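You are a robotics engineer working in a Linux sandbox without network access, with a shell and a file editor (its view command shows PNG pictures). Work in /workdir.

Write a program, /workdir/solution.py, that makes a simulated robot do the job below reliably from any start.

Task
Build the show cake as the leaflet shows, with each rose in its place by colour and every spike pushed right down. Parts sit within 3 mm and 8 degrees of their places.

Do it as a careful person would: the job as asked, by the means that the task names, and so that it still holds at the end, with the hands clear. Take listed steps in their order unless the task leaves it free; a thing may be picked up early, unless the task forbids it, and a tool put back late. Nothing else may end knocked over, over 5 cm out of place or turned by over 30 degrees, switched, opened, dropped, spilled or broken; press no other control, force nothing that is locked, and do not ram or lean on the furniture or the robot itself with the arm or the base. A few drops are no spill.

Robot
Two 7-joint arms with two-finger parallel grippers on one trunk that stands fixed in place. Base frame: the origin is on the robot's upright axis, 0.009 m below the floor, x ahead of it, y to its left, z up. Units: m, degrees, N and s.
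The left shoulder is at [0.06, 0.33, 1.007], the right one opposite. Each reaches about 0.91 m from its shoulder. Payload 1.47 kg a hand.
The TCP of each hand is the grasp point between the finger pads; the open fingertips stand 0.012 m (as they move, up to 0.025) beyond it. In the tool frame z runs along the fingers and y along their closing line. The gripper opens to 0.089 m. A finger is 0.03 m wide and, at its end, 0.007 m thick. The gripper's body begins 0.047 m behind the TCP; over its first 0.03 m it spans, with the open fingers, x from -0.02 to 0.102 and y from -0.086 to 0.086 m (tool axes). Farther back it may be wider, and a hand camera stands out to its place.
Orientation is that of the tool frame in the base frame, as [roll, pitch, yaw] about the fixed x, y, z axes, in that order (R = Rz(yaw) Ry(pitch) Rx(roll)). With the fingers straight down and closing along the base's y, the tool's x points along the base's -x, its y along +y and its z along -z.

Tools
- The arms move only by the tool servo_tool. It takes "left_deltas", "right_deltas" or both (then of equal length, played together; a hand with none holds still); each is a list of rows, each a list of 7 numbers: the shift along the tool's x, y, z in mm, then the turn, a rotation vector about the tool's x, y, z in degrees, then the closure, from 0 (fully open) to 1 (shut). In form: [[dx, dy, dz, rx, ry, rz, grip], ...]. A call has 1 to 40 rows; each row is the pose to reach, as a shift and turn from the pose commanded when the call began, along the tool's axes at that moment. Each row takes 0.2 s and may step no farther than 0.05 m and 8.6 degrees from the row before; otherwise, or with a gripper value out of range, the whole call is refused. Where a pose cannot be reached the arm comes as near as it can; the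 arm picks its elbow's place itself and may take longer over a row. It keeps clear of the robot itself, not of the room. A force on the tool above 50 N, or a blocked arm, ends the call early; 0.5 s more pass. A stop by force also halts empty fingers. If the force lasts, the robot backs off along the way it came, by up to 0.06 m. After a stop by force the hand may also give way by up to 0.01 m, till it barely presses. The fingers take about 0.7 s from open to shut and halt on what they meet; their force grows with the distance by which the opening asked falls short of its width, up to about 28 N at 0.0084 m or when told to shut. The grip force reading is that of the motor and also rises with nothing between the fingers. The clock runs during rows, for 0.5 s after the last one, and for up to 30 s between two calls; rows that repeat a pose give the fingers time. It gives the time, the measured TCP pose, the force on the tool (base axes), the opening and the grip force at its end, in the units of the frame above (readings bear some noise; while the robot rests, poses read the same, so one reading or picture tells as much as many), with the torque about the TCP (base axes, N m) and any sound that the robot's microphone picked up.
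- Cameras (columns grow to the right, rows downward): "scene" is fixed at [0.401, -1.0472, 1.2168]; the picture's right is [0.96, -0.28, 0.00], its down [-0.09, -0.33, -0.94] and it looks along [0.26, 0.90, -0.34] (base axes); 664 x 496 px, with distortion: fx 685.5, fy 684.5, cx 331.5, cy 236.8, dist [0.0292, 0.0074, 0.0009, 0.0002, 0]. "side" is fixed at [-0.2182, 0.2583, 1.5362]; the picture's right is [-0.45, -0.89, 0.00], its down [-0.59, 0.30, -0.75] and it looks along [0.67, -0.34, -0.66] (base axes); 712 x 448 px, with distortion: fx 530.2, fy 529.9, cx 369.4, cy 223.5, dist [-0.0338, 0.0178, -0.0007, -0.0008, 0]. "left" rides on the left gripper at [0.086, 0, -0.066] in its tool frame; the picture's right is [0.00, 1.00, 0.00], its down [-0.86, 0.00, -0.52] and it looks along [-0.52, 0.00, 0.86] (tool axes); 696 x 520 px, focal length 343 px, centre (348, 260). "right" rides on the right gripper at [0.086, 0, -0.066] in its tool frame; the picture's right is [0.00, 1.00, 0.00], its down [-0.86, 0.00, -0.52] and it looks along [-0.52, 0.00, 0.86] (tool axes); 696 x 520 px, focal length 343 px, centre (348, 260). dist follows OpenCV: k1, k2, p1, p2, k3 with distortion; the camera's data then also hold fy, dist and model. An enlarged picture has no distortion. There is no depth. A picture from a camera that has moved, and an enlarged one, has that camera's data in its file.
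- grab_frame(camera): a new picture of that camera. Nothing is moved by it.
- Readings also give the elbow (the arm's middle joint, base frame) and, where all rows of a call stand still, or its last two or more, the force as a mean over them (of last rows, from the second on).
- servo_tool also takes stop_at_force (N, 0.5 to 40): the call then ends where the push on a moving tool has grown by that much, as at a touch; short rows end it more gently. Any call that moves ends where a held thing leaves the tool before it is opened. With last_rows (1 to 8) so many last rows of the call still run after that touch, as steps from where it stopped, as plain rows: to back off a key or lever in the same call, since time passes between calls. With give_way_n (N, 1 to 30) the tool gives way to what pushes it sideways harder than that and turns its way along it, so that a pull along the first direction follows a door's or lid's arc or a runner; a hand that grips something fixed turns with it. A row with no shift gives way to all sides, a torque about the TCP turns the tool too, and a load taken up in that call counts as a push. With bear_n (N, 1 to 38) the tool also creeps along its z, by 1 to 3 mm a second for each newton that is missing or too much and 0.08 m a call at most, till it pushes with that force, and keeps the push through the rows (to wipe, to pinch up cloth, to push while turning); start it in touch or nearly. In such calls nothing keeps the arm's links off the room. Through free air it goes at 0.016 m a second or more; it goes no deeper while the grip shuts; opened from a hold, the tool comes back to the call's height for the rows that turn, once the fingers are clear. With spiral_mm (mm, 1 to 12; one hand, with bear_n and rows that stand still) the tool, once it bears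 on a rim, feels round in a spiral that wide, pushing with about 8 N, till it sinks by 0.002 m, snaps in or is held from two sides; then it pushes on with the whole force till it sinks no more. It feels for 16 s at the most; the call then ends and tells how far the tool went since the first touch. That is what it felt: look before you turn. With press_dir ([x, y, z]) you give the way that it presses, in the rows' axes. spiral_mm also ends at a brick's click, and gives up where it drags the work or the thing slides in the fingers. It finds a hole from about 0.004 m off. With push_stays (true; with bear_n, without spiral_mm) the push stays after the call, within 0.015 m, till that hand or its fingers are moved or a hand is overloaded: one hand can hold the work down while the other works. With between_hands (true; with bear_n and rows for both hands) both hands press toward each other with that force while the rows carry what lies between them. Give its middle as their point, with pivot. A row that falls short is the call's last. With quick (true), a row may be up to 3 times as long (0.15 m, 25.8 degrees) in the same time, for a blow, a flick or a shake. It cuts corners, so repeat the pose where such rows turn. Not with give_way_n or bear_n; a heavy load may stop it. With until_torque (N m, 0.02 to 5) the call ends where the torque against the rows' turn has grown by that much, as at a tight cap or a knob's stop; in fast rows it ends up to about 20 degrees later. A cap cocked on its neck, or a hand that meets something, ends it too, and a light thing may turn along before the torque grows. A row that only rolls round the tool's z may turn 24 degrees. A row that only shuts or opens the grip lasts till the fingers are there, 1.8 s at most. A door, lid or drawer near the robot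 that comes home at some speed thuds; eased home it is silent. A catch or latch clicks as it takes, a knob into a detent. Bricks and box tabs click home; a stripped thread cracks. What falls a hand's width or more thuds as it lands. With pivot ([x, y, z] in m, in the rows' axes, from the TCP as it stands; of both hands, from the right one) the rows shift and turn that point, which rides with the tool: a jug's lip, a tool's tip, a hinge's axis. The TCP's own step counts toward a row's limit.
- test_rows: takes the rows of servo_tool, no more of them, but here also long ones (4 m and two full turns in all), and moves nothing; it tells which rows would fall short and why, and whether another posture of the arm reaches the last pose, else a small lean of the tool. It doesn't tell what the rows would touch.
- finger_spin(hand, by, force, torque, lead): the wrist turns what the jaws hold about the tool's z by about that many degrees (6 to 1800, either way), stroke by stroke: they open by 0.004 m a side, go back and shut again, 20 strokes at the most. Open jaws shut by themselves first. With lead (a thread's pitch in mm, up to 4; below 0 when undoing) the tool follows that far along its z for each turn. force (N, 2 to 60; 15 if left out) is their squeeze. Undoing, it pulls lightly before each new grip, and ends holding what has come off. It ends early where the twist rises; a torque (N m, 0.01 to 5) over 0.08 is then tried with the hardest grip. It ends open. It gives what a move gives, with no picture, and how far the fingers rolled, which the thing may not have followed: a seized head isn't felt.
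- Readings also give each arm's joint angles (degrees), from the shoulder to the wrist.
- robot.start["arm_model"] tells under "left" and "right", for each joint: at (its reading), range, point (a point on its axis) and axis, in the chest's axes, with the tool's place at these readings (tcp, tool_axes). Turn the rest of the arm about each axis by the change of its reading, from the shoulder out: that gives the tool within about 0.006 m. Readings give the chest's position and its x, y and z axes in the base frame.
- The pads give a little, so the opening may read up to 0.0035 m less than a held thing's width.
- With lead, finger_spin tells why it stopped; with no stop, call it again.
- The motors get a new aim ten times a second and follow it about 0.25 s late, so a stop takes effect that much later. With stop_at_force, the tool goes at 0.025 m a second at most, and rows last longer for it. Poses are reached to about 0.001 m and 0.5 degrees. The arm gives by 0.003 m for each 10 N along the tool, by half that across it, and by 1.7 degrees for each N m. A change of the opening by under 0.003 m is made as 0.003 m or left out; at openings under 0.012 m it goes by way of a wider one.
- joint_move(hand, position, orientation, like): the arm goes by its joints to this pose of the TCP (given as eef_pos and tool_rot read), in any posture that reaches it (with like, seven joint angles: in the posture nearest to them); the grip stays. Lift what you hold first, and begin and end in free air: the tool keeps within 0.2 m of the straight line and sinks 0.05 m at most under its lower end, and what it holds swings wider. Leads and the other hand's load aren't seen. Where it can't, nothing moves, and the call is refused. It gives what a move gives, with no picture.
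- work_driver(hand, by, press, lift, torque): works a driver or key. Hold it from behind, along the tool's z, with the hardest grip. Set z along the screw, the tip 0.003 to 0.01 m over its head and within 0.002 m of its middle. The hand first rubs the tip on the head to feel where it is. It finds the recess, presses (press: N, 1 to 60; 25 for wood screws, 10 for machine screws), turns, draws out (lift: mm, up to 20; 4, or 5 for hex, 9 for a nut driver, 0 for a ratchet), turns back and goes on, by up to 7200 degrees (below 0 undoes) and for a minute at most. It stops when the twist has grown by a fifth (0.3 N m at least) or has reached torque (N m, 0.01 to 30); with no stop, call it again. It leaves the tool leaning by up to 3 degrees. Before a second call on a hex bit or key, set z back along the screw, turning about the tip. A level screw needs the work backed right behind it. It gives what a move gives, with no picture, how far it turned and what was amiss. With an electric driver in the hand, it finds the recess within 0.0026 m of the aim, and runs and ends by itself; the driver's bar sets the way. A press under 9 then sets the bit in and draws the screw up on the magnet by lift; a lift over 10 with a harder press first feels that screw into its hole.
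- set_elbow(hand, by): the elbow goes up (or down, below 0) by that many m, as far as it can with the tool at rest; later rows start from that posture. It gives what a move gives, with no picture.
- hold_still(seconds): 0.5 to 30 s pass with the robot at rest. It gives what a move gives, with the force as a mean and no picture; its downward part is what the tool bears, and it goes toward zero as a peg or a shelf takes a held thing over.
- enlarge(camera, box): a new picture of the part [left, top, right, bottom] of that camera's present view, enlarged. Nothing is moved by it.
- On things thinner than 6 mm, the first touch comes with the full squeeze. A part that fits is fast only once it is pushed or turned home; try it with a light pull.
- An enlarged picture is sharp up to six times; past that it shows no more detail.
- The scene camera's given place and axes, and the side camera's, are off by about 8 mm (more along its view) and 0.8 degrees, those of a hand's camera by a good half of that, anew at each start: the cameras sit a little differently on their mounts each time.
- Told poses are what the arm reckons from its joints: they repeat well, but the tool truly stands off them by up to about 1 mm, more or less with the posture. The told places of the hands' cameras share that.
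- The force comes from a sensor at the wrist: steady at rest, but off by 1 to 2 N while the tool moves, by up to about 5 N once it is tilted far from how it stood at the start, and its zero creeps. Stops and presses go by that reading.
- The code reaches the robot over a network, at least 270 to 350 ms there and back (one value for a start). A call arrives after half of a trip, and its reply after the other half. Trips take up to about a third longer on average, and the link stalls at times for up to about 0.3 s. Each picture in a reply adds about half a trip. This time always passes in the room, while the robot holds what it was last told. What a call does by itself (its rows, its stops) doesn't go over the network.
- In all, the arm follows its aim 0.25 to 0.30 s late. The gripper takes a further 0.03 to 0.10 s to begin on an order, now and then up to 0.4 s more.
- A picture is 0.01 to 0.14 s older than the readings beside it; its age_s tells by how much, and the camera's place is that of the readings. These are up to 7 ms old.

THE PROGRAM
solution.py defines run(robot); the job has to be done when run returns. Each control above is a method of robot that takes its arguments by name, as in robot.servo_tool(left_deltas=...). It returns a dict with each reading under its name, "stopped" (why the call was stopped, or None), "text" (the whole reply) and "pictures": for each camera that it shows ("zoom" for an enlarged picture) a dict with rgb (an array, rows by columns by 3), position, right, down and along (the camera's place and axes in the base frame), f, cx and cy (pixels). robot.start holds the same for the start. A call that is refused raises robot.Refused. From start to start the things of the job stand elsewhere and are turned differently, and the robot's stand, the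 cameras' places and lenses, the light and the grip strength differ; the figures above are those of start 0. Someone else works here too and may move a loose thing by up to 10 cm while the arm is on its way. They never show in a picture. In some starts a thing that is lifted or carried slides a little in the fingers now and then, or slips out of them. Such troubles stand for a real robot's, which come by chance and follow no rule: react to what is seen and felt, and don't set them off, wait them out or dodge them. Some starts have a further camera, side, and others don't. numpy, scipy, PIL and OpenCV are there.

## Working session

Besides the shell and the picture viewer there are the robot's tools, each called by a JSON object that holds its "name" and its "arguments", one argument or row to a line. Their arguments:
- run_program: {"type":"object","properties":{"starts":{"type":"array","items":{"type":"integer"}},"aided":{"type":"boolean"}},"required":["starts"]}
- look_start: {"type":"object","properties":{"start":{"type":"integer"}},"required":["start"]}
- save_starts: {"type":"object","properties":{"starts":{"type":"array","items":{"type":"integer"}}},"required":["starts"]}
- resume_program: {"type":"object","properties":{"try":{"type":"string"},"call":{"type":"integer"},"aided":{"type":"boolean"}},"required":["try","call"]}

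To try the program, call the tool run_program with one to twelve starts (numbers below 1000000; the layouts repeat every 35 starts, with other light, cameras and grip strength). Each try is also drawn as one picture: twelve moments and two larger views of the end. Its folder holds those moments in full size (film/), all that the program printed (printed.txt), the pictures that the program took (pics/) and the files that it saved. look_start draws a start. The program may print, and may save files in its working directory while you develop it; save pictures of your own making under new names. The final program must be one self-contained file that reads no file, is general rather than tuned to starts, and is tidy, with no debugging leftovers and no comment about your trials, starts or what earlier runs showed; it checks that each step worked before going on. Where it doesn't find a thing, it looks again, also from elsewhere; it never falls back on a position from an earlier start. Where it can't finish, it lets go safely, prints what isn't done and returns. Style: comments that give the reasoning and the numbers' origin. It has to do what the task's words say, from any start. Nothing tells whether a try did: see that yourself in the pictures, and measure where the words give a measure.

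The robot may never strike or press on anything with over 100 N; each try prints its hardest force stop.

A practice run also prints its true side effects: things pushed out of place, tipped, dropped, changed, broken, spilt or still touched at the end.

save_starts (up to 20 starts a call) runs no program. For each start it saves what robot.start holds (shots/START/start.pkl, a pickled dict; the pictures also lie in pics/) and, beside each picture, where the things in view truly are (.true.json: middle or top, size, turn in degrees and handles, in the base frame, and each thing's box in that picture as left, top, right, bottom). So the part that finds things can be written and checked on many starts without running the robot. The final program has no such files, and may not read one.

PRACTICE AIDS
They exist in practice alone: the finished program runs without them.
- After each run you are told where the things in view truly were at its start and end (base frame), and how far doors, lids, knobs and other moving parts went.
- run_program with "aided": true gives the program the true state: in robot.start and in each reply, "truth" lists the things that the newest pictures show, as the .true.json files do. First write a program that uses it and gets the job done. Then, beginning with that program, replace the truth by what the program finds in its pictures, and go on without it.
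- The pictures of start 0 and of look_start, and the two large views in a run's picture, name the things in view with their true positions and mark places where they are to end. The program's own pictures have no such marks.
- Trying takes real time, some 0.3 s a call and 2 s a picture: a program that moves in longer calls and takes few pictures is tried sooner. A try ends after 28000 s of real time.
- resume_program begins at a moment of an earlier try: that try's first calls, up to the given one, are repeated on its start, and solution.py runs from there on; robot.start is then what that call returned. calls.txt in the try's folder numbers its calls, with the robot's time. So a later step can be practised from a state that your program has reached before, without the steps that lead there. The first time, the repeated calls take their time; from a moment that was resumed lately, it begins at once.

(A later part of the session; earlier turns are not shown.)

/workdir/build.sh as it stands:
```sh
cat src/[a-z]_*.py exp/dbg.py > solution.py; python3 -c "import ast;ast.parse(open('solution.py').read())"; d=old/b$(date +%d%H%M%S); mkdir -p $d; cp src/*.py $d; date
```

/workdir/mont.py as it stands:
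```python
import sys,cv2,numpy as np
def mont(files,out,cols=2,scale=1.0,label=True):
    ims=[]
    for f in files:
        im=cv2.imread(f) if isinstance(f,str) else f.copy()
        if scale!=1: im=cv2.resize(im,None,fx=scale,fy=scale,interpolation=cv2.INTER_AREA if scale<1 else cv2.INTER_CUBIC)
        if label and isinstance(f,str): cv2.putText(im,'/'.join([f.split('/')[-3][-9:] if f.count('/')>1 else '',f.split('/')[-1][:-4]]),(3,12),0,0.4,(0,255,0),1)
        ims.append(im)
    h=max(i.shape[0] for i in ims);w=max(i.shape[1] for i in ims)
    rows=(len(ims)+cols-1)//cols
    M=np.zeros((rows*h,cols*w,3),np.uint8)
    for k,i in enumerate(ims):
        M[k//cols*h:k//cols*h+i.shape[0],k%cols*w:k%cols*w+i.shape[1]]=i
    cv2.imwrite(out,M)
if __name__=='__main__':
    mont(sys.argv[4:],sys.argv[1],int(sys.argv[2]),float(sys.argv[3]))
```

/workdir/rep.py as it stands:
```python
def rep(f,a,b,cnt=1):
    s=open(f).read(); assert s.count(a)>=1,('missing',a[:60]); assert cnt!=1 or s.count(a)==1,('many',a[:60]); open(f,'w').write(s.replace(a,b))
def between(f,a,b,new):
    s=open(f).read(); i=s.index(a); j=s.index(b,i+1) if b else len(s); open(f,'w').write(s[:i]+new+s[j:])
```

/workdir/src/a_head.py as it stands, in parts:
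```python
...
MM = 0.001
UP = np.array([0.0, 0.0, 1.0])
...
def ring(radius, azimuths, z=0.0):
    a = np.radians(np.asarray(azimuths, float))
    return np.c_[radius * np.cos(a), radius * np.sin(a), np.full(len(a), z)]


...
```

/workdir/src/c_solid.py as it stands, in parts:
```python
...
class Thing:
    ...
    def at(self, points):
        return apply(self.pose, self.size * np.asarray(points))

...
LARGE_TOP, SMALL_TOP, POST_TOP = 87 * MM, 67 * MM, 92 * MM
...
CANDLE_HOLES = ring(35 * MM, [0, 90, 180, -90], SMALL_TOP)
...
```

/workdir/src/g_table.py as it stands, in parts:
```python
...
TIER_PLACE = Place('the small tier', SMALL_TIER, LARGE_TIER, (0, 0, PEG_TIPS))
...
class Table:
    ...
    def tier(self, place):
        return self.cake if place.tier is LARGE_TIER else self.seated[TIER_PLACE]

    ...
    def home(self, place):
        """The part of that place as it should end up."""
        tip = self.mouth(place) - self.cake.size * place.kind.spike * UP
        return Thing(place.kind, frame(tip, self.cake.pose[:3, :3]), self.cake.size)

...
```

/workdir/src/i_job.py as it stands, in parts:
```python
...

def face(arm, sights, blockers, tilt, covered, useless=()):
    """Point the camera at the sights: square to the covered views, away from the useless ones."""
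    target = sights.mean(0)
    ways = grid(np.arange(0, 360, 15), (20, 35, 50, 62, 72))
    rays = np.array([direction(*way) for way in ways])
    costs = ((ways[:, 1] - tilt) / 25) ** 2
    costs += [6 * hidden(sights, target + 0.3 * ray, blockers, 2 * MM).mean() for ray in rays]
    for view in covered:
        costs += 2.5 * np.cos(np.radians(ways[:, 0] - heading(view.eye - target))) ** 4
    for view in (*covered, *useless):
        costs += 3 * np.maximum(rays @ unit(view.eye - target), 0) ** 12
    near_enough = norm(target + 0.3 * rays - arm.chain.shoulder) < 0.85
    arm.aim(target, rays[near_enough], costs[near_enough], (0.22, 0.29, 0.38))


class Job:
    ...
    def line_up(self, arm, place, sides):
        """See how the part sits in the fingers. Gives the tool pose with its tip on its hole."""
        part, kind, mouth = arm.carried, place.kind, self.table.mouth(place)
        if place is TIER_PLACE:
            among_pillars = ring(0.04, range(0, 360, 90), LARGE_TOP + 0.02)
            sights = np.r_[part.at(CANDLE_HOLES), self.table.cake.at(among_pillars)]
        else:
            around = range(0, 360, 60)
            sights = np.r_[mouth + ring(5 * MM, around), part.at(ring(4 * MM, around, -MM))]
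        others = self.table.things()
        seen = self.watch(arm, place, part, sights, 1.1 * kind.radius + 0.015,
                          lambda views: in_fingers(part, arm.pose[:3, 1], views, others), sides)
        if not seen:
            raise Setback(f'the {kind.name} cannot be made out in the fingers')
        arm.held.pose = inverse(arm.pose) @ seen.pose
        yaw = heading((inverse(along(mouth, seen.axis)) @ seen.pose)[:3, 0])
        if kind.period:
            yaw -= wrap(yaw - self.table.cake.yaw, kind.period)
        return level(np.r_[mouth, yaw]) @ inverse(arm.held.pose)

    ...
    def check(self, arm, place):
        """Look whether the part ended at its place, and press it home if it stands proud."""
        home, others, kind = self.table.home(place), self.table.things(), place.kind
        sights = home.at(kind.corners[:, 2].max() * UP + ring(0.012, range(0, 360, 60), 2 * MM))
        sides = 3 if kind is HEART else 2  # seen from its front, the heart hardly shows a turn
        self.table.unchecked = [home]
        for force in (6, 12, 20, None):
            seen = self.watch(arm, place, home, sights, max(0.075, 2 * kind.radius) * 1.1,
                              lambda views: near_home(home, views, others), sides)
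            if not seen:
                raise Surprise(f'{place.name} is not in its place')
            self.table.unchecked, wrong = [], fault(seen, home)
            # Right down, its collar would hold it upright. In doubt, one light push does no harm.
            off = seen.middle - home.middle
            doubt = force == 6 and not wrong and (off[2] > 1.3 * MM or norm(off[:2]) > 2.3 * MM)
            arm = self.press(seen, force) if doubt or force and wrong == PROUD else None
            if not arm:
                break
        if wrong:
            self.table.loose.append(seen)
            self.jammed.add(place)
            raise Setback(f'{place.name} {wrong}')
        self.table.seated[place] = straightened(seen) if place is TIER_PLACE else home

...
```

View /workdir/runs/043_start31/film.png

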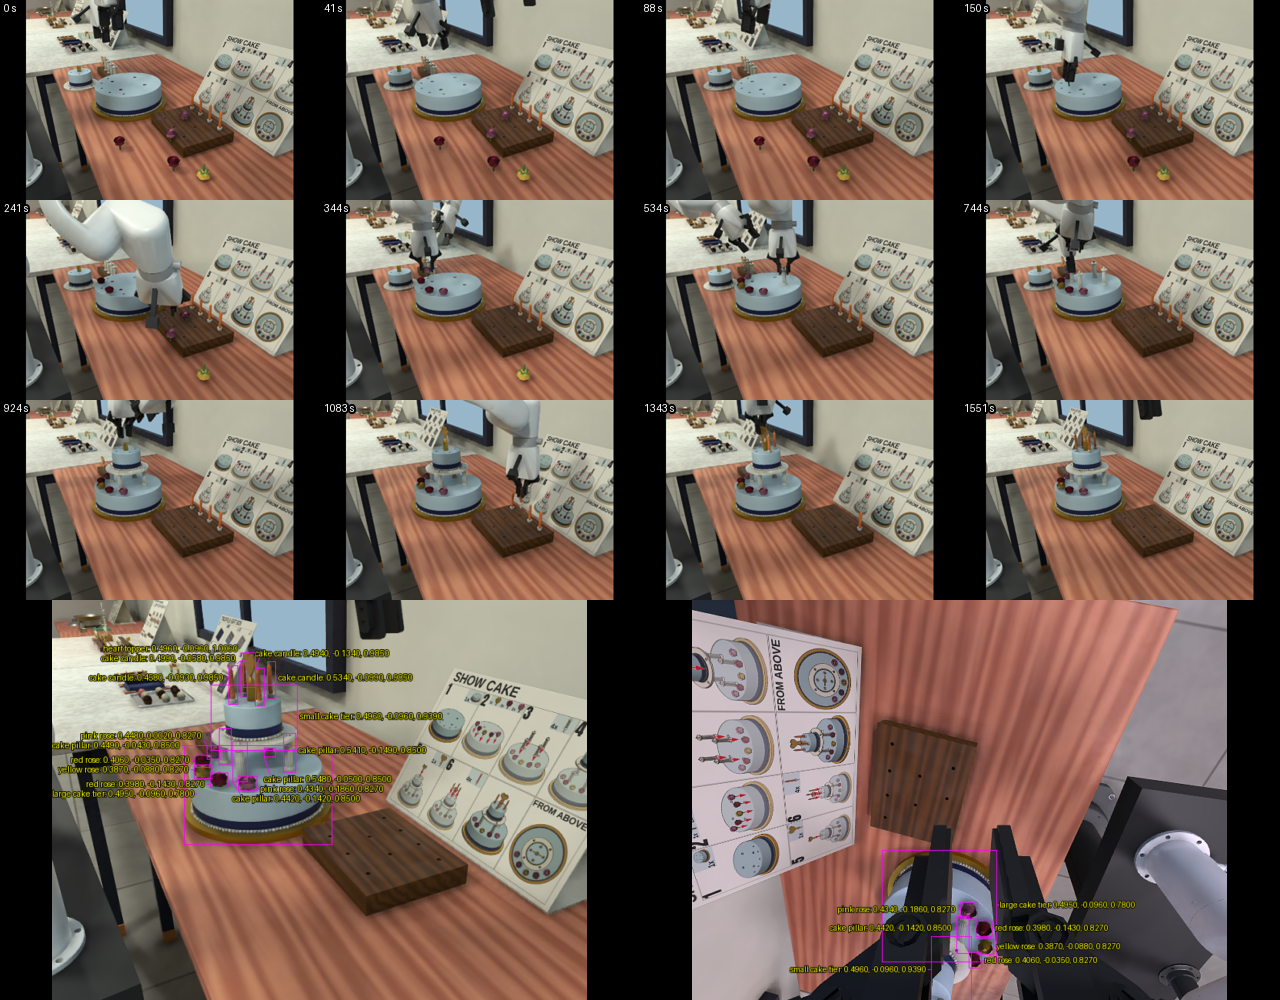

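```bash
cd /workdir && awk '$2>745 && $2<1000' runs/043_start31/calls.txt | awk '{printf "%s:%d:%s ", $1,$2,substr($4,1,5)}'; echo; ls runs/043_start31/pics/*.png | sed 's/.*\///' | awk -F_ '$1>400 && $1<510' | tr '\n' ' '; cat runs/043_start31/pics/723_zoom.json
```

```text
361:745:servo 362:747:servo 363:748:enlar 364:750:joint 365:750:enlar 366:754:joint 367:756:joint 368:758:joint 369:759:joint 370:759:enlar 371:762:joint 372:762:enlar 373:765:servo 374:767:joint 375:767:enlar 376:768:servo 377:772:servo 378:774:servo 379:776:servo 380:778:joint 381:781:joint 382:784:servo 383:784:enlar 384:785:grab_ 385:797:joint 386:798:enlar 387:807:joint 388:807:enlar 389:831:joint 390:831:enlar 391:866:joint 392:866:enlar 393:869:servo 394:870:servo 395:872:hold_ 396:877:servo 397:879:servo 398:881:servo 399:881:enlar 400:882:grab_ 401:882:enlar 402:899:joint 403:899:enlar 404:903:joint 405:906:joint 406:908:joint 407:909:enlar 408:913:joint 409:917:joint 410:919:joint 411:919:enlar 412:923:joint 413:923:enlar 414:927:joint 415:929:joint 416:929:enlar 417:933:joint 418:933:enlar 419:934:enlar 420:935:grab_ 421:939:joint 422:939:enlar 423:943:joint 424:944:enlar 425:947:joint 426:950:joint 427:952:joint 428:952:enlar 429:956:joint 430:956:enlar 431:958:servo 432:961:joint 433:962:joint 434:962:enlar 435:964:servo 436:967:servo 437:974:servo 438:977:servo 439:979:joint 440:981:joint 441:984:servo 442:984:enlar 443:989:joint 444:990:enlar 445:992:servo 446:993:servo 447:995:hold_ 
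401_zoom.png 403_zoom.png 411_zoom.png 413_zoom.png 418_zoom.png 420_zoom.png 423_zoom.png 432_zoom.png 433_left.png 435_zoom.png 437_zoom.png 440_zoom.png 442_zoom.png 450_zoom.png 451_left.png 452_zoom.png 454_zoom.png 458_zoom.png 462_zoom.png 464_zoom.png 468_zoom.png 470_zoom.png 471_zoom.png 472_right.png 474_zoom.png 476_zoom.png 480_zoom.png 482_zoom.png 486_zoom.png 495_zoom.png 497_zoom.png 507_zoom.png {"position": [0.601, -0.0291, 1.2293], "right": [-0.8103, -0.1671, 0.5618], "down": [-0.1754, 0.9837, 0.0396], "along": [-0.5592, -0.0665, -0.8263], "f": 657.1, "cx": 385.4, "cy": 405.7, "age_s": 0.049}
```

```bash
cd /workdir/runs/043_start31/pics && python3 ../../../mont.py /workdir/v/a.png 4 0.46 435_zoom.png 437_zoom.png 440_zoom.png 442_zoom.png 450_zoom.png 452_zoom.png 454_zoom.png 458_zoom.png 462_zoom.png 464_zoom.png 474_zoom.png 476_zoom.png
```

```text
(no output)
```

View /workdir/v/a.png

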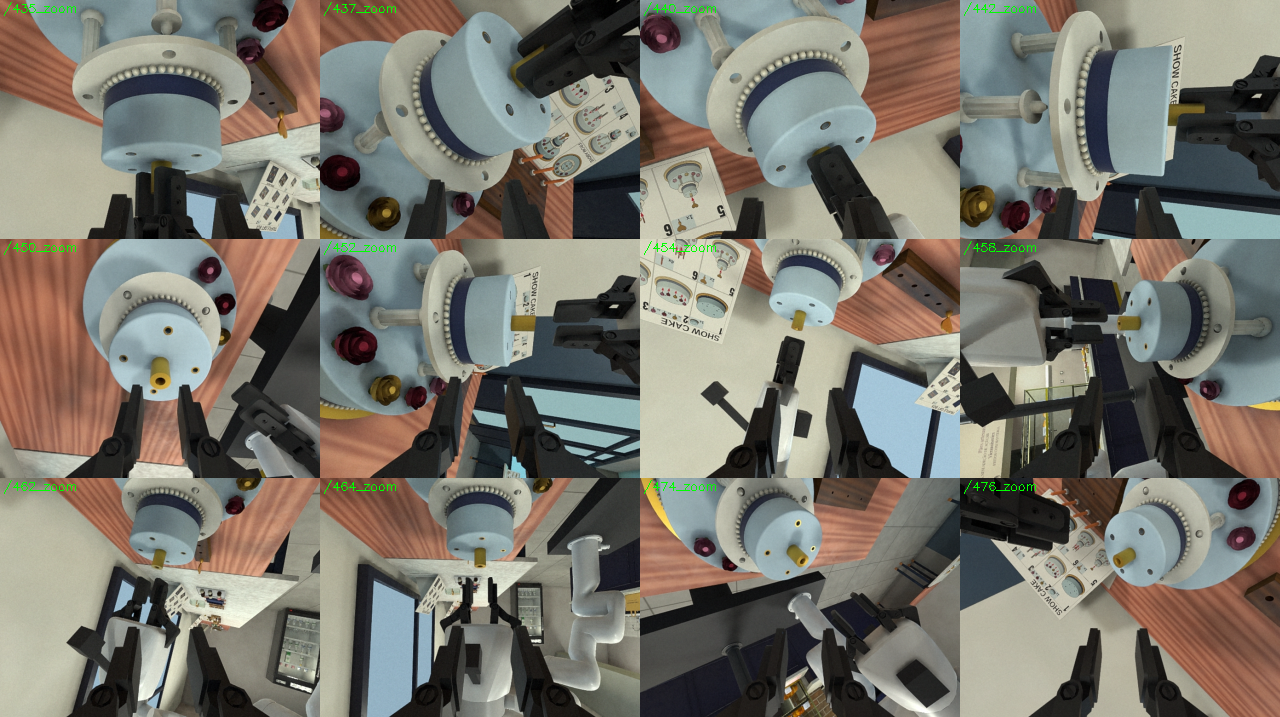

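```bash
cd /workdir && cat > e1.py <<'EOF'
from rep import *
rep('src/i_job.py','''        if place is TIER_PLACE:
            among_pillars = ring(0.04, range(0, 360, 90), LARGE_TOP + 0.02)
            sights = np.r_[part.at(CANDLE_HOLES), self.table.cake.at(among_pillars)]
        else:
''','''        if place is TIER_PLACE:
            sights = tier_sights(part, self.table.cake)
        else:
''')
rep('src/i_job.py','''        sights = home.at(kind.corners[:, 2].max() * UP + ring(0.012, range(0, 360, 60), 2 * MM))
''','''        crown = home.at(ring(0.012, range(0, 360, 60), kind.corners[:, 2].max() + 2 * MM))
        sights = tier_sights(home, self.table.cake) if place is TIER_PLACE else crown
''')
rep('src/i_job.py','''def face(arm, sights''','''def tier_sights(tier, cake):
    """What has to be in view to measure the small tier: its holes, and the pillars under it."""
    return np.r_[tier.at(CANDLE_HOLES), cake.at(ring(0.04, range(0, 360, 90), LARGE_TOP + 0.02))]


def face(arm, sights''')
EOF
python3 e1.py; sh build.sh; grep -h "^check.*small tier" runs/042*/log.txt | cut -c1-120; python3 -c "
import random;random.seed()
L=list(range(35));random.shuffle(L)
print([random.randrange(100,28000)*35+l for l in L],L)"
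```

```text
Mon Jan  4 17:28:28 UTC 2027
check @422 small tier r:0.41/382 r:0.62/426 r:0.67/454 [1.8 -0.5 0.6] 0.24 0.37
check @471 small tier l:0.73/410 r:0.67/436 [0.8 0.3 -0.4] 0.24 0.36
check @475 small tier r:0.68/454 r:0.68/456 [0.7 0.6 -1.5] 0.81 0.08
check @411 small tier r:0.55/443 r:0.71/440 [-0.2 1.6 -1.1] 0.75 0.29
check @420 small tier r:0.67/416 r:0.68/438 [1.1 -0.1 -1.0] 0.59 -0.44
check @459 small tier r:0.69/438 r:0.65/414 [0.3 0.4 -0.9] 0.54 -0.01
check @395 small tier l:0.61/433 l:0.67/433 [0.5 0.1 -0.8] 0.63 0.57
check @452 small tier r:0.69/462 r:0.69/419 [1.2 0.7 -0.8] 0.87 0.30
check @436 small tier l:0.73/450 r:0.64/455 [-0.3 0.8 -0.9] 0.41 0.11
check @482 small tier r:0.39/362 r:0.64/427 r:0.66/457 [1.2 0.2 -1.3] 0.94 -1.44
[242189, 7760, 639193, 47954, 764120, 381137, 931929, 601021, 57707, 306096, 260129, 372138, 550171, 762725, 895084, 787157, 334315, 99998, 889798, 381957, 529926, 852473, 362616, 476871, 402777, 713837, 250932, 622928, 546959, 558118, 255744, 661025, 867275, 882405, 888311] [24, 25, 23, 4, 0, 22, 19, 1, 27, 21, 9, 18, 6, 5, 29, 7, 30, 3, 28, 2, 26, 13, 16, 31, 32, 12, 17, 33, 14, 8, 34, 15, 10, 20, 11]
```

{"name": "run_program", "arguments": {
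  "starts": [242189,7760,639193,47954,764120,381137,931929,601021,57707,306096,260129,372138]
}}

```text
start 242189: the program ran to its end; ended at 1528 s after 646 calls; force stops 0; side effects: none; picture: runs/044_start242189/film.png
truly, at the start (base frame, m): large cake tier middle [0.635, -0.042, 0.777], turned -74.0 degrees; cake pillar middle [0.707, 0.348, 0.789], turned -88.0 degrees; cake pillar middle [0.708, 0.297, 0.789], turned -88.0 degrees; cake pillar middle [0.71, 0.245, 0.789], turned -88.0 degrees; cake pillar middle [0.712, 0.194, 0.789], turned -88.0 degrees; pink rose middle [0.544, -0.408, 0.744], turned -47.0 degrees; red rose middle [0.492, -0.27, 0.748], turned 140.0 degrees; yellow rose middle [0.642, -0.48, 0.748], turned 30.0 degrees; red rose middle [0.679, -0.367, 0.767], turned 127.0 degrees; pink rose middle [0.672, -0.306, 0.767], turned -163.0 degrees; small cake tier middle [0.52, 0.342, 0.78], turned -92.0 degrees; cake candle middle [0.724, -0.254, 0.791], turned -83.0 degrees; cake candle middle [0.73, -0.305, 0.791], turned -83.0 degrees; cake candle middle [0.736, -0.356, 0.791], turned -83.0 degrees; cake candle middle [0.741, -0.407, 0.791], turned -83.0 degrees; heart topper middle [0.705, 0.399, 0.784], turned -88.0 degrees
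truly, at the end (base frame, m): large cake tier middle [0.635, -0.042, 0.777], turned -74.0 degrees; cake pillar middle [0.576, -0.009, 0.844], turned -142.0 degrees; cake pillar middle [0.603, -0.101, 0.844], turned -142.0 degrees; cake pillar middle [0.668, 0.017, 0.844], turned -101.0 degrees; cake pillar middle [0.695, -0.075, 0.844], turned -112.0 degrees; pink rose middle [0.56, 0.03, 0.822], turned 52.0 degrees; red rose middle [0.534, -0.018, 0.822], turned 50.0 degrees; yellow rose middle [0.535, -0.071, 0.822], turned 114.0 degrees; red rose middle [0.563, -0.118, 0.822], turned 153.0 degrees; pink rose middle [0.611, -0.144, 0.822], turned -145.0 degrees; small cake tier middle [0.636, -0.042, 0.931], turned 106.0 degrees; cake candle middle [0.672, -0.033, 0.975], turned -78.0 degrees; cake candle middle [0.646, -0.077, 0.975], turned -146.0 degrees; cake candle middle [0.626, -0.007, 0.976], turned -127.0 degrees; cake candle middle [0.601, -0.052, 0.975], turned -8.0 degrees; heart topper middle [0.636, -0.042, 0.995], turned -74.0 degrees
The cake is built.

start 7760: the program ran to its end; ended at 1574 s after 674 calls; force stops 0; side effects: none; picture: runs/044_start7760/film.png
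truly, at the start (base frame, m): large cake tier middle [0.647, 0.023, 0.764], turned -82.0 degrees; cake pillar middle [0.632, 0.434, 0.774], turned -51.0 degrees; cake pillar middle [0.661, 0.397, 0.774], turned -51.0 degrees; cake pillar middle [0.691, 0.36, 0.774], turned -51.0 degrees; cake pillar middle [0.72, 0.323, 0.774], turned -51.0 degrees; pink rose middle [0.574, -0.297, 0.754], turned -84.0 degrees; red rose middle [0.568, -0.24, 0.754], turned -14.0 degrees; yellow rose middle [0.579, -0.412, 0.732], turned -53.0 degrees; red rose middle [0.616, -0.408, 0.742], turned 84.0 degrees; pink rose middle [0.769, -0.192, 0.742], turned 105.0 degrees; small cake tier middle [0.485, 0.289, 0.766], turned -117.0 degrees; cake candle middle [0.673, -0.216, 0.776], turned -84.0 degrees; cake candle middle [0.677, -0.263, 0.776], turned -84.0 degrees; cake candle middle [0.682, -0.31, 0.776], turned -84.0 degrees; cake candle middle [0.686, -0.357, 0.776], turned -84.0 degrees; heart topper middle [0.602, 0.471, 0.77], turned -51.0 degrees
truly, at the end (base frame, m): large cake tier middle [0.648, 0.023, 0.764], turned -82.0 degrees; cake pillar middle [0.598, 0.061, 0.826], turned -54.0 degrees; cake pillar middle [0.698, -0.015, 0.826], turned 67.0 degrees; cake pillar middle [0.61, -0.026, 0.826], turned -104.0 degrees; cake pillar middle [0.686, 0.074, 0.826], turned -94.0 degrees; pink rose middle [0.588, 0.1, 0.805], turned -45.0 degrees; red rose middle [0.571, -0.036, 0.805], turned 5.0 degrees; yellow rose middle [0.552, 0.01, 0.805], turned 92.0 degrees; red rose middle [0.558, 0.06, 0.805], turned 74.0 degrees; pink rose middle [0.611, -0.066, 0.805], turned 125.0 degrees; small cake tier middle [0.649, 0.024, 0.905], turned -82.0 degrees; cake candle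 middle [0.653, -0.01, 0.946], turned 153.0 degrees; cake candle middle [0.644, 0.057, 0.948], turned -146.0 degrees; cake candle middle [0.682, 0.028, 0.947], turned -76.0 degrees; cake candle middle [0.615, 0.019, 0.946], turned 85.0 degrees; heart topper middle [0.649, 0.023, 0.965], turned 98.0 degrees
The cake is built.

start 639193: the program ran to its end; ended at 1519 s after 649 calls; force stops 0; side effects: none; picture: runs/044_start639193/film.png
truly, at the start (base frame, m): large cake tier middle [0.569, 0.019, 0.766], turned -166.0 degrees; cake pillar middle [0.763, 0.27, 0.777], turned -87.0 degrees; cake pillar middle [0.766, 0.222, 0.777], turned -87.0 degrees; cake pillar middle [0.769, 0.174, 0.777], turned -87.0 degrees; cake pillar middle [0.771, 0.126, 0.777], turned -87.0 degrees; pink rose middle [0.479, -0.226, 0.743], turned 107.0 degrees; red rose middle [0.581, -0.228, 0.743], turned 179.0 degrees; yellow rose middle [0.489, -0.406, 0.743], turned 134.0 degrees; red rose middle [0.674, -0.359, 0.756], turned 136.0 degrees; pink rose middle [0.658, -0.303, 0.756], turned -154.0 degrees; small cake tier middle [0.5, 0.278, 0.768], turned 131.0 degrees; cake candle middle [0.699, -0.247, 0.778], turned -74.0 degrees; cake candle middle [0.712, -0.293, 0.778], turned -74.0 degrees; cake candle middle [0.725, -0.339, 0.778], turned -74.0 degrees; cake candle middle [0.738, -0.386, 0.778], turned -74.0 degrees; heart topper middle [0.761, 0.319, 0.772], turned -87.0 degrees
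truly, at the end (base frame, m): large cake tier middle [0.569, 0.018, 0.766], turned -166.0 degrees; cake pillar middle [0.514, 0.051, 0.829], turned -152.0 degrees; cake pillar middle [0.537, -0.037, 0.829], turned -103.0 degrees; cake pillar middle [0.601, 0.073, 0.829], turned -123.0 degrees; cake pillar middle [0.624, -0.014, 0.829], turned -121.0 degrees; pink rose middle [0.639, 0.088, 0.808], turned 106.0 degrees; red rose middle [0.595, 0.114, 0.808], turned 175.0 degrees; yellow rose middle [0.545, 0.114, 0.808], turned 127.0 degrees; red rose middle [0.5, 0.089, 0.808], turned 140.0 degrees; pink rose middle [0.474, 0.045, 0.808], turned -148.0 degrees; small cake tier middle [0.569, 0.018, 0.91], turned 104.0 degrees; cake candle middle [0.578, -0.015, 0.952], turned -59.0 degrees; cake candle middle [0.603, 0.026, 0.952], turned -150.0 degrees; cake candle middle [0.561, 0.051, 0.952], turned -51.0 degrees; cake candle middle [0.536, 0.009, 0.952], turned -150.0 degrees; heart topper middle [0.569, 0.017, 0.97], turned -167.0 degrees
The cake is built.

start 47954: the program ran to its end; ended at 1506 s after 663 calls; force stops 0; side effects: none; picture: runs/044_start47954/film.png
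truly, at the start (base frame, m): large cake tier middle [0.532, 0.005, 0.779], turned 11.0 degrees; cake pillar middle [0.696, 0.383, 0.791], turned -74.0 degrees; cake pillar middle [0.71, 0.335, 0.791], turned -74.0 degrees; cake pillar middle [0.724, 0.287, 0.791], turned -74.0 degrees; cake pillar middle [0.738, 0.239, 0.791], turned -74.0 degrees; pink rose middle [0.435, -0.34, 0.756], turned -59.0 degrees; red rose middle [0.429, -0.268, 0.756], turned 114.0 degrees; yellow rose middle [0.528, -0.466, 0.756], turned -120.0 degrees; red rose middle [0.601, -0.523, 0.75], turned -155.0 degrees; pink rose middle [0.563, -0.265, 0.769], turned -166.0 degrees; small cake tier middle [0.5, 0.331, 0.782], turned -9.0 degrees; cake candle middle [0.615, -0.216, 0.792], turned -86.0 degrees; cake candle middle [0.619, -0.266, 0.792], turned -86.0 degrees; cake candle middle [0.623, -0.315, 0.792], turned -86.0 degrees; cake candle middle [0.627, -0.365, 0.792], turned -86.0 degrees; heart topper middle [0.682, 0.431, 0.786], turned -74.0 degrees
truly, at the end (base frame, m): large cake tier middle [0.533, 0.004, 0.779], turned 12.0 degrees; cake pillar middle [0.478, 0.04, 0.845], turned -143.0 degrees; cake pillar middle [0.57, 0.06, 0.845], turned -122.0 degrees; cake pillar middle [0.589, -0.031, 0.845], turned -102.0 degrees; cake pillar middle [0.498, -0.051, 0.845], turned -143.0 degrees; pink rose middle [0.631, -0.027, 0.823], turned -97.0 degrees; red rose middle [0.602, -0.071, 0.823], turned 177.0 degrees; yellow rose middle [0.555, -0.095, 0.823], turned -52.0 degrees; red rose middle [0.502, -0.093, 0.823], turned 177.0 degrees; pink rose middle [0.458, -0.064, 0.823], turned -154.0 degrees; small cake tier middle [0.534, 0.005, 0.928], turned -78.0 degrees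; cake candle middle [0.527, 0.04, 0.972], turned -75.0 degrees; cake candle middle [0.541, -0.03, 0.972], turned -85.0 degrees; cake candle middle [0.569, 0.012, 0.972], turned -63.0 degrees; cake candle middle [0.499, -0.003, 0.972], turned 77.0 degrees; heart topper middle [0.535, 0.004, 0.991], turned -169.0 degrees
The cake is built.

start 764120: the program ran to its end; ended at 1561 s after 670 calls; force stops 0; side effects: none; picture: runs/044_start764120/film.png
truly, at the start (base frame, m): large cake tier middle [0.553, 0.007, 0.783], turned -75.0 degrees; cake pillar middle [0.596, 0.357, 0.794], turned -48.0 degrees; cake pillar middle [0.63, 0.319, 0.794], turned -48.0 degrees; cake pillar middle [0.664, 0.281, 0.794], turned -48.0 degrees; cake pillar middle [0.697, 0.244, 0.794], turned -48.0 degrees; pink rose middle [0.588, -0.33, 0.773], turned -73.0 degrees; red rose middle [0.476, -0.255, 0.759], turned 54.0 degrees; yellow rose middle [0.561, -0.404, 0.759], turned 25.0 degrees; red rose middle [0.697, -0.424, 0.759], turned -135.0 degrees; pink rose middle [0.633, -0.284, 0.773], turned -153.0 degrees; small cake tier middle [0.414, 0.264, 0.785], turned -137.0 degrees; cake candle middle [0.674, -0.224, 0.796], turned -73.0 degrees; cake candle middle [0.689, -0.273, 0.796], turned -73.0 degrees; cake candle middle [0.704, -0.321, 0.796], turned -73.0 degrees; cake candle middle [0.718, -0.369, 0.796], turned -73.0 degrees; heart topper middle [0.563, 0.395, 0.789], turned -48.0 degrees
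truly, at the end (base frame, m): large cake tier middle [0.553, 0.007, 0.783], turned -75.0 degrees; cake pillar middle [0.495, 0.04, 0.849], turned -83.0 degrees; cake pillar middle [0.587, 0.064, 0.849], turned -73.0 degrees; cake pillar middle [0.611, -0.027, 0.849], turned -104.0 degrees; cake pillar middle [0.52, -0.051, 0.849], turned -84.0 degrees; pink rose middle [0.527, -0.092, 0.827], turned -70.0 degrees; red rose middle [0.481, -0.066, 0.827], turned 59.0 degrees; yellow rose middle [0.454, -0.02, 0.827], turned 110.0 degrees; red rose middle [0.454, 0.033, 0.827], turned -91.0 degrees; pink rose middle [0.48, 0.08, 0.827], turned -88.0 degrees; small cake tier middle [0.554, 0.007, 0.934], turned -165.0 degrees; cake candle middle [0.589, 0.016, 0.978], turned -19.0 degrees; cake candle middle [0.564, -0.029, 0.978], turned 32.0 degrees; cake candle middle [0.545, 0.042, 0.977], turned -89.0 degrees; cake candle middle [0.519, -0.002, 0.978], turned 13.0 degrees; heart topper middle [0.554, 0.007, 0.997], turned -75.0 degrees
The cake is built.

start 381137: the program ran to its end; ended at 1502 s after 641 calls; force stops 0; side effects: none; picture: runs/044_start381137/film.png
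truly, at the start (base frame, m): large cake tier middle [0.516, 0.001, 0.774], turned -75.0 degrees; cake pillar middle [0.519, 0.342, 0.785], turned -81.0 degrees; cake pillar middle [0.526, 0.296, 0.785], turned -81.0 degrees; cake pillar middle [0.534, 0.25, 0.785], turned -81.0 degrees; cake pillar middle [0.541, 0.203, 0.785], turned -81.0 degrees; pink rose middle [0.379, -0.32, 0.744], turned 80.0 degrees; red rose middle [0.386, -0.256, 0.744], turned 55.0 degrees; yellow rose middle [0.465, -0.429, 0.744], turned 2.0 degrees; red rose middle [0.58, -0.314, 0.765], turned 134.0 degrees; pink rose middle [0.566, -0.259, 0.765], turned -156.0 degrees; small cake tier middle [0.385, 0.267, 0.777], turned 82.0 degrees; cake candle middle [0.606, -0.206, 0.786], turned -76.0 degrees; cake candle middle [0.618, -0.251, 0.786], turned -76.0 degrees; cake candle middle [0.629, -0.296, 0.786], turned -76.0 degrees; cake candle middle [0.641, -0.341, 0.786], turned -76.0 degrees; heart topper middle [0.512, 0.388, 0.78], turned -81.0 degrees
truly, at the end (base frame, m): large cake tier middle [0.516, 0.001, 0.774], turned -75.0 degrees; cake pillar middle [0.463, 0.032, 0.835], turned -168.0 degrees; cake pillar middle [0.485, -0.052, 0.835], turned -94.0 degrees; cake pillar middle [0.569, -0.03, 0.835], turned -106.0 degrees; cake pillar middle [0.547, 0.055, 0.835], turned -106.0 degrees; pink rose middle [0.449, 0.069, 0.815], turned 158.0 degrees; red rose middle [0.424, 0.026, 0.815], turned 178.0 degrees; yellow rose middle [0.424, -0.023, 0.815], turned 29.0 degrees; red rose middle [0.448, -0.066, 0.815], turned -169.0 degrees; pink rose middle [0.491, -0.09, 0.815], turned -121.0 degrees; small cake tier middle [0.516, 0.001, 0.914], turned 15.0 degrees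; cake candle middle [0.548, 0.01, 0.955], turned 49.0 degrees; cake candle middle [0.525, -0.031, 0.955], turned -150.0 degrees; cake candle middle [0.485, -0.007, 0.955], turned 60.0 degrees; cake candle middle [0.507, 0.034, 0.955], turned -10.0 degrees; heart topper middle [0.516, 0.001, 0.973], turned -75.0 degrees
The cake is built.

start 931929: the program ran to its end; ended at 1663 s after 694 calls; force stops 0; side effects: none; picture: runs/044_start931929/film.png
truly, at the start (base frame, m): large cake tier middle [0.439, -0.182, 0.765], turned -96.0 degrees; cake pillar middle [0.679, 0.111, 0.776], turned -80.0 degrees; cake pillar middle [0.687, 0.064, 0.776], turned -80.0 degrees; cake pillar middle [0.695, 0.016, 0.776], turned -80.0 degrees; cake pillar middle [0.703, -0.032, 0.776], turned -80.0 degrees; pink rose middle [0.395, -0.509, 0.755], turned -93.0 degrees; red rose middle [0.283, -0.401, 0.733], turned 36.0 degrees; yellow rose middle [0.253, -0.529, 0.737], turned 167.0 degrees; red rose middle [0.442, -0.726, 0.737], turned -1.0 degrees; pink rose middle [0.45, -0.483, 0.755], turned -173.0 degrees; small cake tier middle [0.444, 0.078, 0.767], turned -138.0 degrees; cake candle middle [0.507, -0.442, 0.777], turned -93.0 degrees; cake candle middle [0.504, -0.491, 0.777], turned -93.0 degrees; cake candle middle [0.502, -0.539, 0.777], turned -93.0 degrees; cake candle middle [0.499, -0.587, 0.777], turned -93.0 degrees; heart topper middle [0.67, 0.159, 0.771], turned -80.0 degrees
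truly, at the end (base frame, m): large cake tier middle [0.439, -0.182, 0.765], turned -96.0 degrees; cake pillar middle [0.399, -0.132, 0.828], turned -136.0 degrees; cake pillar middle [0.389, -0.222, 0.828], turned -136.0 degrees; cake pillar middle [0.479, -0.232, 0.828], turned -104.0 degrees; cake pillar middle [0.489, -0.142, 0.828], turned -126.0 degrees; pink rose middle [0.399, -0.091, 0.807], turned 29.0 degrees; red rose middle [0.349, -0.222, 0.807], turned 29.0 degrees; yellow rose middle [0.341, -0.171, 0.807], turned 169.0 degrees; red rose middle [0.359, -0.124, 0.807], turned 148.0 degrees; pink rose middle [0.381, -0.262, 0.807], turned -119.0 degrees; small cake tier middle [0.439, -0.181, 0.909], turned 173.0 degrees; cake candle middle [0.473, -0.185, 0.952], turned -69.0 degrees; cake candle middle [0.443, -0.147, 0.952], turned -140.0 degrees; cake candle middle [0.435, -0.215, 0.952], turned -130.0 degrees; cake candle middle [0.405, -0.177, 0.952], turned 4.0 degrees; heart topper middle [0.439, -0.181, 0.97], turned -96.0 degrees
The cake is built.

start 601021: the program ran to its end; ended at 1412 s after 615 calls; force stops 0; side effects: none; picture: runs/044_start601021/film.png
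truly, at the start (base frame, m): large cake tier middle [0.567, 0.112, 0.777], turned -87.0 degrees; cake pillar middle [0.539, 0.476, 0.788], turned -57.0 degrees; cake pillar middle [0.564, 0.437, 0.788], turned -57.0 degrees; cake pillar middle [0.59, 0.397, 0.788], turned -57.0 degrees; cake pillar middle [0.615, 0.358, 0.788], turned -57.0 degrees; pink rose middle [0.591, -0.165, 0.768], turned -82.0 degrees; red rose middle [0.457, -0.136, 0.756], turned -164.0 degrees; yellow rose middle [0.536, -0.317, 0.756], turned 77.0 degrees; red rose middle [0.647, -0.185, 0.768], turned 128.0 degrees; pink rose middle [0.639, -0.13, 0.768], turned -162.0 degrees; small cake tier middle [0.401, 0.42, 0.78], turned 96.0 degrees; cake candle middle [0.685, -0.081, 0.79], turned -82.0 degrees; cake candle middle [0.692, -0.128, 0.79], turned -82.0 degrees; cake candle middle [0.698, -0.174, 0.79], turned -82.0 degrees; cake candle middle [0.704, -0.22, 0.79], turned -82.0 degrees; heart topper middle [0.514, 0.515, 0.783], turned -57.0 degrees
truly, at the end (base frame, m): large cake tier middle [0.567, 0.111, 0.777], turned -87.0 degrees; cake pillar middle [0.526, 0.066, 0.839], turned -63.0 degrees; cake pillar middle [0.609, 0.158, 0.839], turned -89.0 degrees; cake pillar middle [0.522, 0.153, 0.839], turned -74.0 degrees; cake pillar middle [0.613, 0.07, 0.839], turned -83.0 degrees; pink rose middle [0.524, 0.027, 0.818], turned -52.0 degrees; red rose middle [0.482, 0.154, 0.818], turned -92.0 degrees; yellow rose middle [0.472, 0.106, 0.818], turned 159.0 degrees; red rose middle [0.488, 0.059, 0.818], turned 128.0 degrees; pink rose middle [0.516, 0.191, 0.818], turned -102.0 degrees; small cake tier middle [0.568, 0.112, 0.917], turned 93.0 degrees; cake candle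 middle [0.569, 0.079, 0.958], turned 1.0 degrees; cake candle middle [0.602, 0.114, 0.958], turned -175.0 degrees; cake candle middle [0.566, 0.146, 0.958], turned -139.0 degrees; cake candle middle [0.534, 0.111, 0.958], turned -49.0 degrees; heart topper middle [0.568, 0.112, 0.976], turned -88.0 degrees
The cake is built.

start 57707: the program ran to its end; ended at 1881 s after 777 calls; force stops 0; side effects: none; picture: runs/044_start57707/film.png
truly, at the start (base frame, m): large cake tier middle [0.407, 0.024, 0.767], turned -93.0 degrees; cake pillar middle [0.655, 0.278, 0.78], turned -97.0 degrees; cake pillar middle [0.649, 0.226, 0.78], turned -97.0 degrees; cake pillar middle [0.642, 0.173, 0.78], turned -97.0 degrees; cake pillar middle [0.635, 0.121, 0.78], turned -97.0 degrees; pink rose middle [0.292, -0.257, 0.743], turned -37.0 degrees; red rose middle [0.302, -0.197, 0.743], turned -114.0 degrees; yellow rose middle [0.25, -0.309, 0.737], turned 91.0 degrees; red rose middle [0.379, -0.545, 0.737], turned 169.0 degrees; pink rose middle [0.469, -0.299, 0.757], turned 179.0 degrees; small cake tier middle [0.474, 0.4, 0.77], turned -130.0 degrees; cake candle middle [0.536, -0.264, 0.781], turned -101.0 degrees; cake candle middle [0.526, -0.315, 0.781], turned -101.0 degrees; cake candle middle [0.516, -0.367, 0.781], turned -101.0 degrees; cake candle middle [0.506, -0.419, 0.781], turned -101.0 degrees; heart topper middle [0.662, 0.331, 0.774], turned -97.0 degrees
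truly, at the end (base frame, m): large cake tier middle [0.407, 0.024, 0.767], turned -93.0 degrees; cake pillar middle [0.355, -0.023, 0.837], turned -180.0 degrees; cake pillar middle [0.459, 0.071, 0.837], turned -140.0 degrees; cake pillar middle [0.361, 0.076, 0.837], turned -80.0 degrees; cake pillar middle [0.454, -0.027, 0.837], turned -101.0 degrees; pink rose middle [0.358, 0.12, 0.814], turned 51.0 degrees; red rose middle [0.317, 0.082, 0.814], turned -107.0 degrees; yellow rose middle [0.3, 0.029, 0.814], turned -8.0 degrees; red rose middle [0.312, -0.025, 0.814], turned 102.0 degrees; pink rose middle [0.349, -0.067, 0.814], turned -114.0 degrees; small cake tier middle [0.407, 0.024, 0.925], turned 177.0 degrees; cake candle middle [0.37, 0.027, 0.971], turned -114.0 degrees; cake candle middle [0.405, -0.014, 0.971], turned 16.0 degrees; cake candle middle [0.409, 0.062, 0.972], turned -154.0 degrees; cake candle middle [0.445, 0.022, 0.971], turned -92.0 degrees; heart topper middle [0.407, 0.024, 0.992], turned -92.0 degrees
Setback: the yellow rose has been moved.
Setback: the yellow rose has been moved.
The cake is built.

start 306096: the program ran to its end; ended at 1675 s after 674 calls; force stops 0; side effects: none; picture: runs/044_start306096/film.png
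truly, at the start (base frame, m): large cake tier middle [0.517, 0.005, 0.786], turned 8.0 degrees; cake pillar middle [0.766, 0.266, 0.798], turned -80.0 degrees; cake pillar middle [0.776, 0.214, 0.798], turned -80.0 degrees; cake pillar middle [0.785, 0.162, 0.798], turned -80.0 degrees; cake pillar middle [0.795, 0.111, 0.798], turned -80.0 degrees; pink rose middle [0.54, -0.387, 0.761], turned 5.0 degrees; red rose middle [0.432, -0.397, 0.751], turned -38.0 degrees; yellow rose middle [0.567, -0.465, 0.761], turned 111.0 degrees; red rose middle [0.723, -0.552, 0.751], turned -161.0 degrees; pink rose middle [0.639, -0.257, 0.775], turned -166.0 degrees; small cake tier middle [0.543, 0.36, 0.788], turned 126.0 degrees; cake candle middle [0.695, -0.206, 0.799], turned -86.0 degrees; cake candle middle [0.698, -0.259, 0.799], turned -86.0 degrees; cake candle middle [0.702, -0.311, 0.799], turned -86.0 degrees; cake candle middle [0.705, -0.364, 0.799], turned -86.0 degrees; heart topper middle [0.757, 0.318, 0.792], turned -80.0 degrees
truly, at the end (base frame, m): large cake tier middle [0.517, 0.005, 0.786], turned 8.0 degrees; cake pillar middle [0.462, 0.047, 0.855], turned -151.0 degrees; cake pillar middle [0.573, -0.037, 0.855], turned -93.0 degrees; cake pillar middle [0.475, -0.051, 0.855], turned -152.0 degrees; cake pillar middle [0.559, 0.061, 0.855], turned -92.0 degrees; pink rose middle [0.617, -0.035, 0.832], turned 37.0 degrees; red rose middle [0.583, -0.079, 0.832], turned 83.0 degrees; yellow rose middle [0.533, -0.101, 0.832], turned 119.0 degrees; red rose middle [0.476, -0.095, 0.832], turned -96.0 degrees; pink rose middle [0.432, -0.061, 0.832], turned -118.0 degrees; small cake tier middle [0.517, 0.006, 0.944], turned 97.0 degrees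; cake candle middle [0.555, 0.011, 0.99], turned 142.0 degrees; cake candle middle [0.522, -0.032, 0.99], turned -8.0 degrees; cake candle middle [0.48, 0.001, 0.99], turned 142.0 degrees; cake candle middle [0.513, 0.043, 0.99], turned 2.0 degrees; heart topper middle [0.517, 0.006, 1.01], turned -173.0 degrees
The cake is built.

start 260129: the program ran to its end; ended at 1552 s after 705 calls; force stops 0; side effects: none; picture: runs/044_start260129/film.png
truly, at the start (base frame, m): large cake tier middle [0.579, 0.021, 0.778], turned -85.0 degrees; cake pillar middle [0.661, 0.403, 0.79], turned -98.0 degrees; cake pillar middle [0.653, 0.351, 0.79], turned -98.0 degrees; cake pillar middle [0.646, 0.3, 0.79], turned -98.0 degrees; cake pillar middle [0.638, 0.248, 0.79], turned -98.0 degrees; pink rose middle [0.443, -0.299, 0.744], turned 66.0 degrees; red rose middle [0.391, -0.133, 0.754], turned -8.0 degrees; yellow rose middle [0.504, -0.517, 0.744], turned -170.0 degrees; red rose middle [0.557, -0.328, 0.768], turned 119.0 degrees; pink rose middle [0.559, -0.265, 0.768], turned -171.0 degrees; small cake tier middle [0.446, 0.322, 0.781], turned -134.0 degrees; cake candle middle [0.618, -0.22, 0.792], turned -91.0 degrees; cake candle middle [0.617, -0.272, 0.792], turned -91.0 degrees; cake candle middle [0.616, -0.324, 0.792], turned -91.0 degrees; cake candle middle [0.615, -0.376, 0.792], turned -91.0 degrees; heart topper middle [0.668, 0.455, 0.785], turned -98.0 degrees
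truly, at the end (base frame, m): large cake tier middle [0.579, 0.021, 0.778], turned -85.0 degrees; cake pillar middle [0.526, 0.066, 0.847], turned -104.0 degrees; cake pillar middle [0.623, 0.075, 0.847], turned -143.0 degrees; cake pillar middle [0.534, -0.032, 0.847], turned -104.0 degrees; cake pillar middle [0.632, -0.023, 0.847], turned -94.0 degrees; pink rose middle [0.518, 0.109, 0.824], turned -157.0 degrees; red rose middle [0.482, 0.066, 0.824], turned -11.0 degrees; yellow rose middle [0.473, 0.012, 0.824], turned -160.0 degrees; red rose middle [0.491, -0.04, 0.824], turned -177.0 degrees; pink rose middle [0.533, -0.075, 0.824], turned -137.0 degrees; small cake tier middle [0.579, 0.021, 0.935], turned -175.0 degrees; cake candle middle [0.617, 0.025, 0.98], turned 83.0 degrees; cake candle middle [0.583, -0.016, 0.981], turned 166.0 degrees; cake candle middle [0.575, 0.058, 0.98], turned -126.0 degrees; cake candle middle [0.542, 0.017, 0.98], turned -107.0 degrees; heart topper middle [0.579, 0.021, 1.0], turned -85.0 degrees
The cake is built.

start 372138: the program ran to its end; ended at 1588 s after 666 calls; force stops 0; side effects: none; picture: runs/044_start372138/film.png
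truly, at the start (base frame, m): large cake tier middle [0.53, -0.047, 0.765], turned -161.0 degrees; cake pillar middle [0.675, 0.345, 0.776], turned -49.0 degrees; cake pillar middle [0.706, 0.31, 0.776], turned -49.0 degrees; cake pillar middle [0.737, 0.274, 0.776], turned -49.0 degrees; cake pillar middle [0.768, 0.239, 0.776], turned -49.0 degrees; pink rose middle [0.489, -0.333, 0.744], turned 148.0 degrees; red rose middle [0.503, -0.266, 0.744], turned 156.0 degrees; yellow rose middle [0.54, -0.427, 0.744], turned 94.0 degrees; red rose middle [0.749, -0.336, 0.756], turned 158.0 degrees; pink rose middle [0.714, -0.291, 0.756], turned -132.0 degrees; small cake tier middle [0.499, 0.27, 0.768], turned 109.0 degrees; cake candle middle [0.729, -0.225, 0.778], turned -52.0 degrees; cake candle middle [0.758, -0.262, 0.778], turned -52.0 degrees; cake candle middle [0.788, -0.299, 0.778], turned -52.0 degrees; cake candle middle [0.817, -0.336, 0.778], turned -52.0 degrees; heart topper middle [0.644, 0.381, 0.771], turned -49.0 degrees
truly, at the end (base frame, m): large cake tier middle [0.53, -0.046, 0.765], turned -161.0 degrees; cake pillar middle [0.474, -0.02, 0.827], turned -45.0 degrees; cake pillar middle [0.587, -0.073, 0.827], turned -100.0 degrees; cake pillar middle [0.557, 0.01, 0.827], turned -48.0 degrees; cake pillar middle [0.504, -0.103, 0.827], turned -94.0 degrees; pink rose middle [0.593, 0.027, 0.807], turned 124.0 degrees; red rose middle [0.548, 0.048, 0.807], turned 144.0 degrees; yellow rose middle [0.498, 0.044, 0.807], turned -166.0 degrees; red rose middle [0.458, 0.016, 0.807], turned 150.0 degrees; pink rose middle [0.436, -0.029, 0.807], turned -146.0 degrees; small cake tier middle [0.53, -0.046, 0.906], turned 110.0 degrees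; cake candle middle [0.563, -0.034, 0.947], turned 180.0 degrees; cake candle middle [0.542, -0.077, 0.947], turned -102.0 degrees; cake candle middle [0.519, -0.015, 0.947], turned 29.0 degrees; cake candle middle [0.499, -0.058, 0.947], turned -30.0 degrees; heart topper middle [0.531, -0.046, 0.966], turned -161.0 degrees
The cake is built.
```

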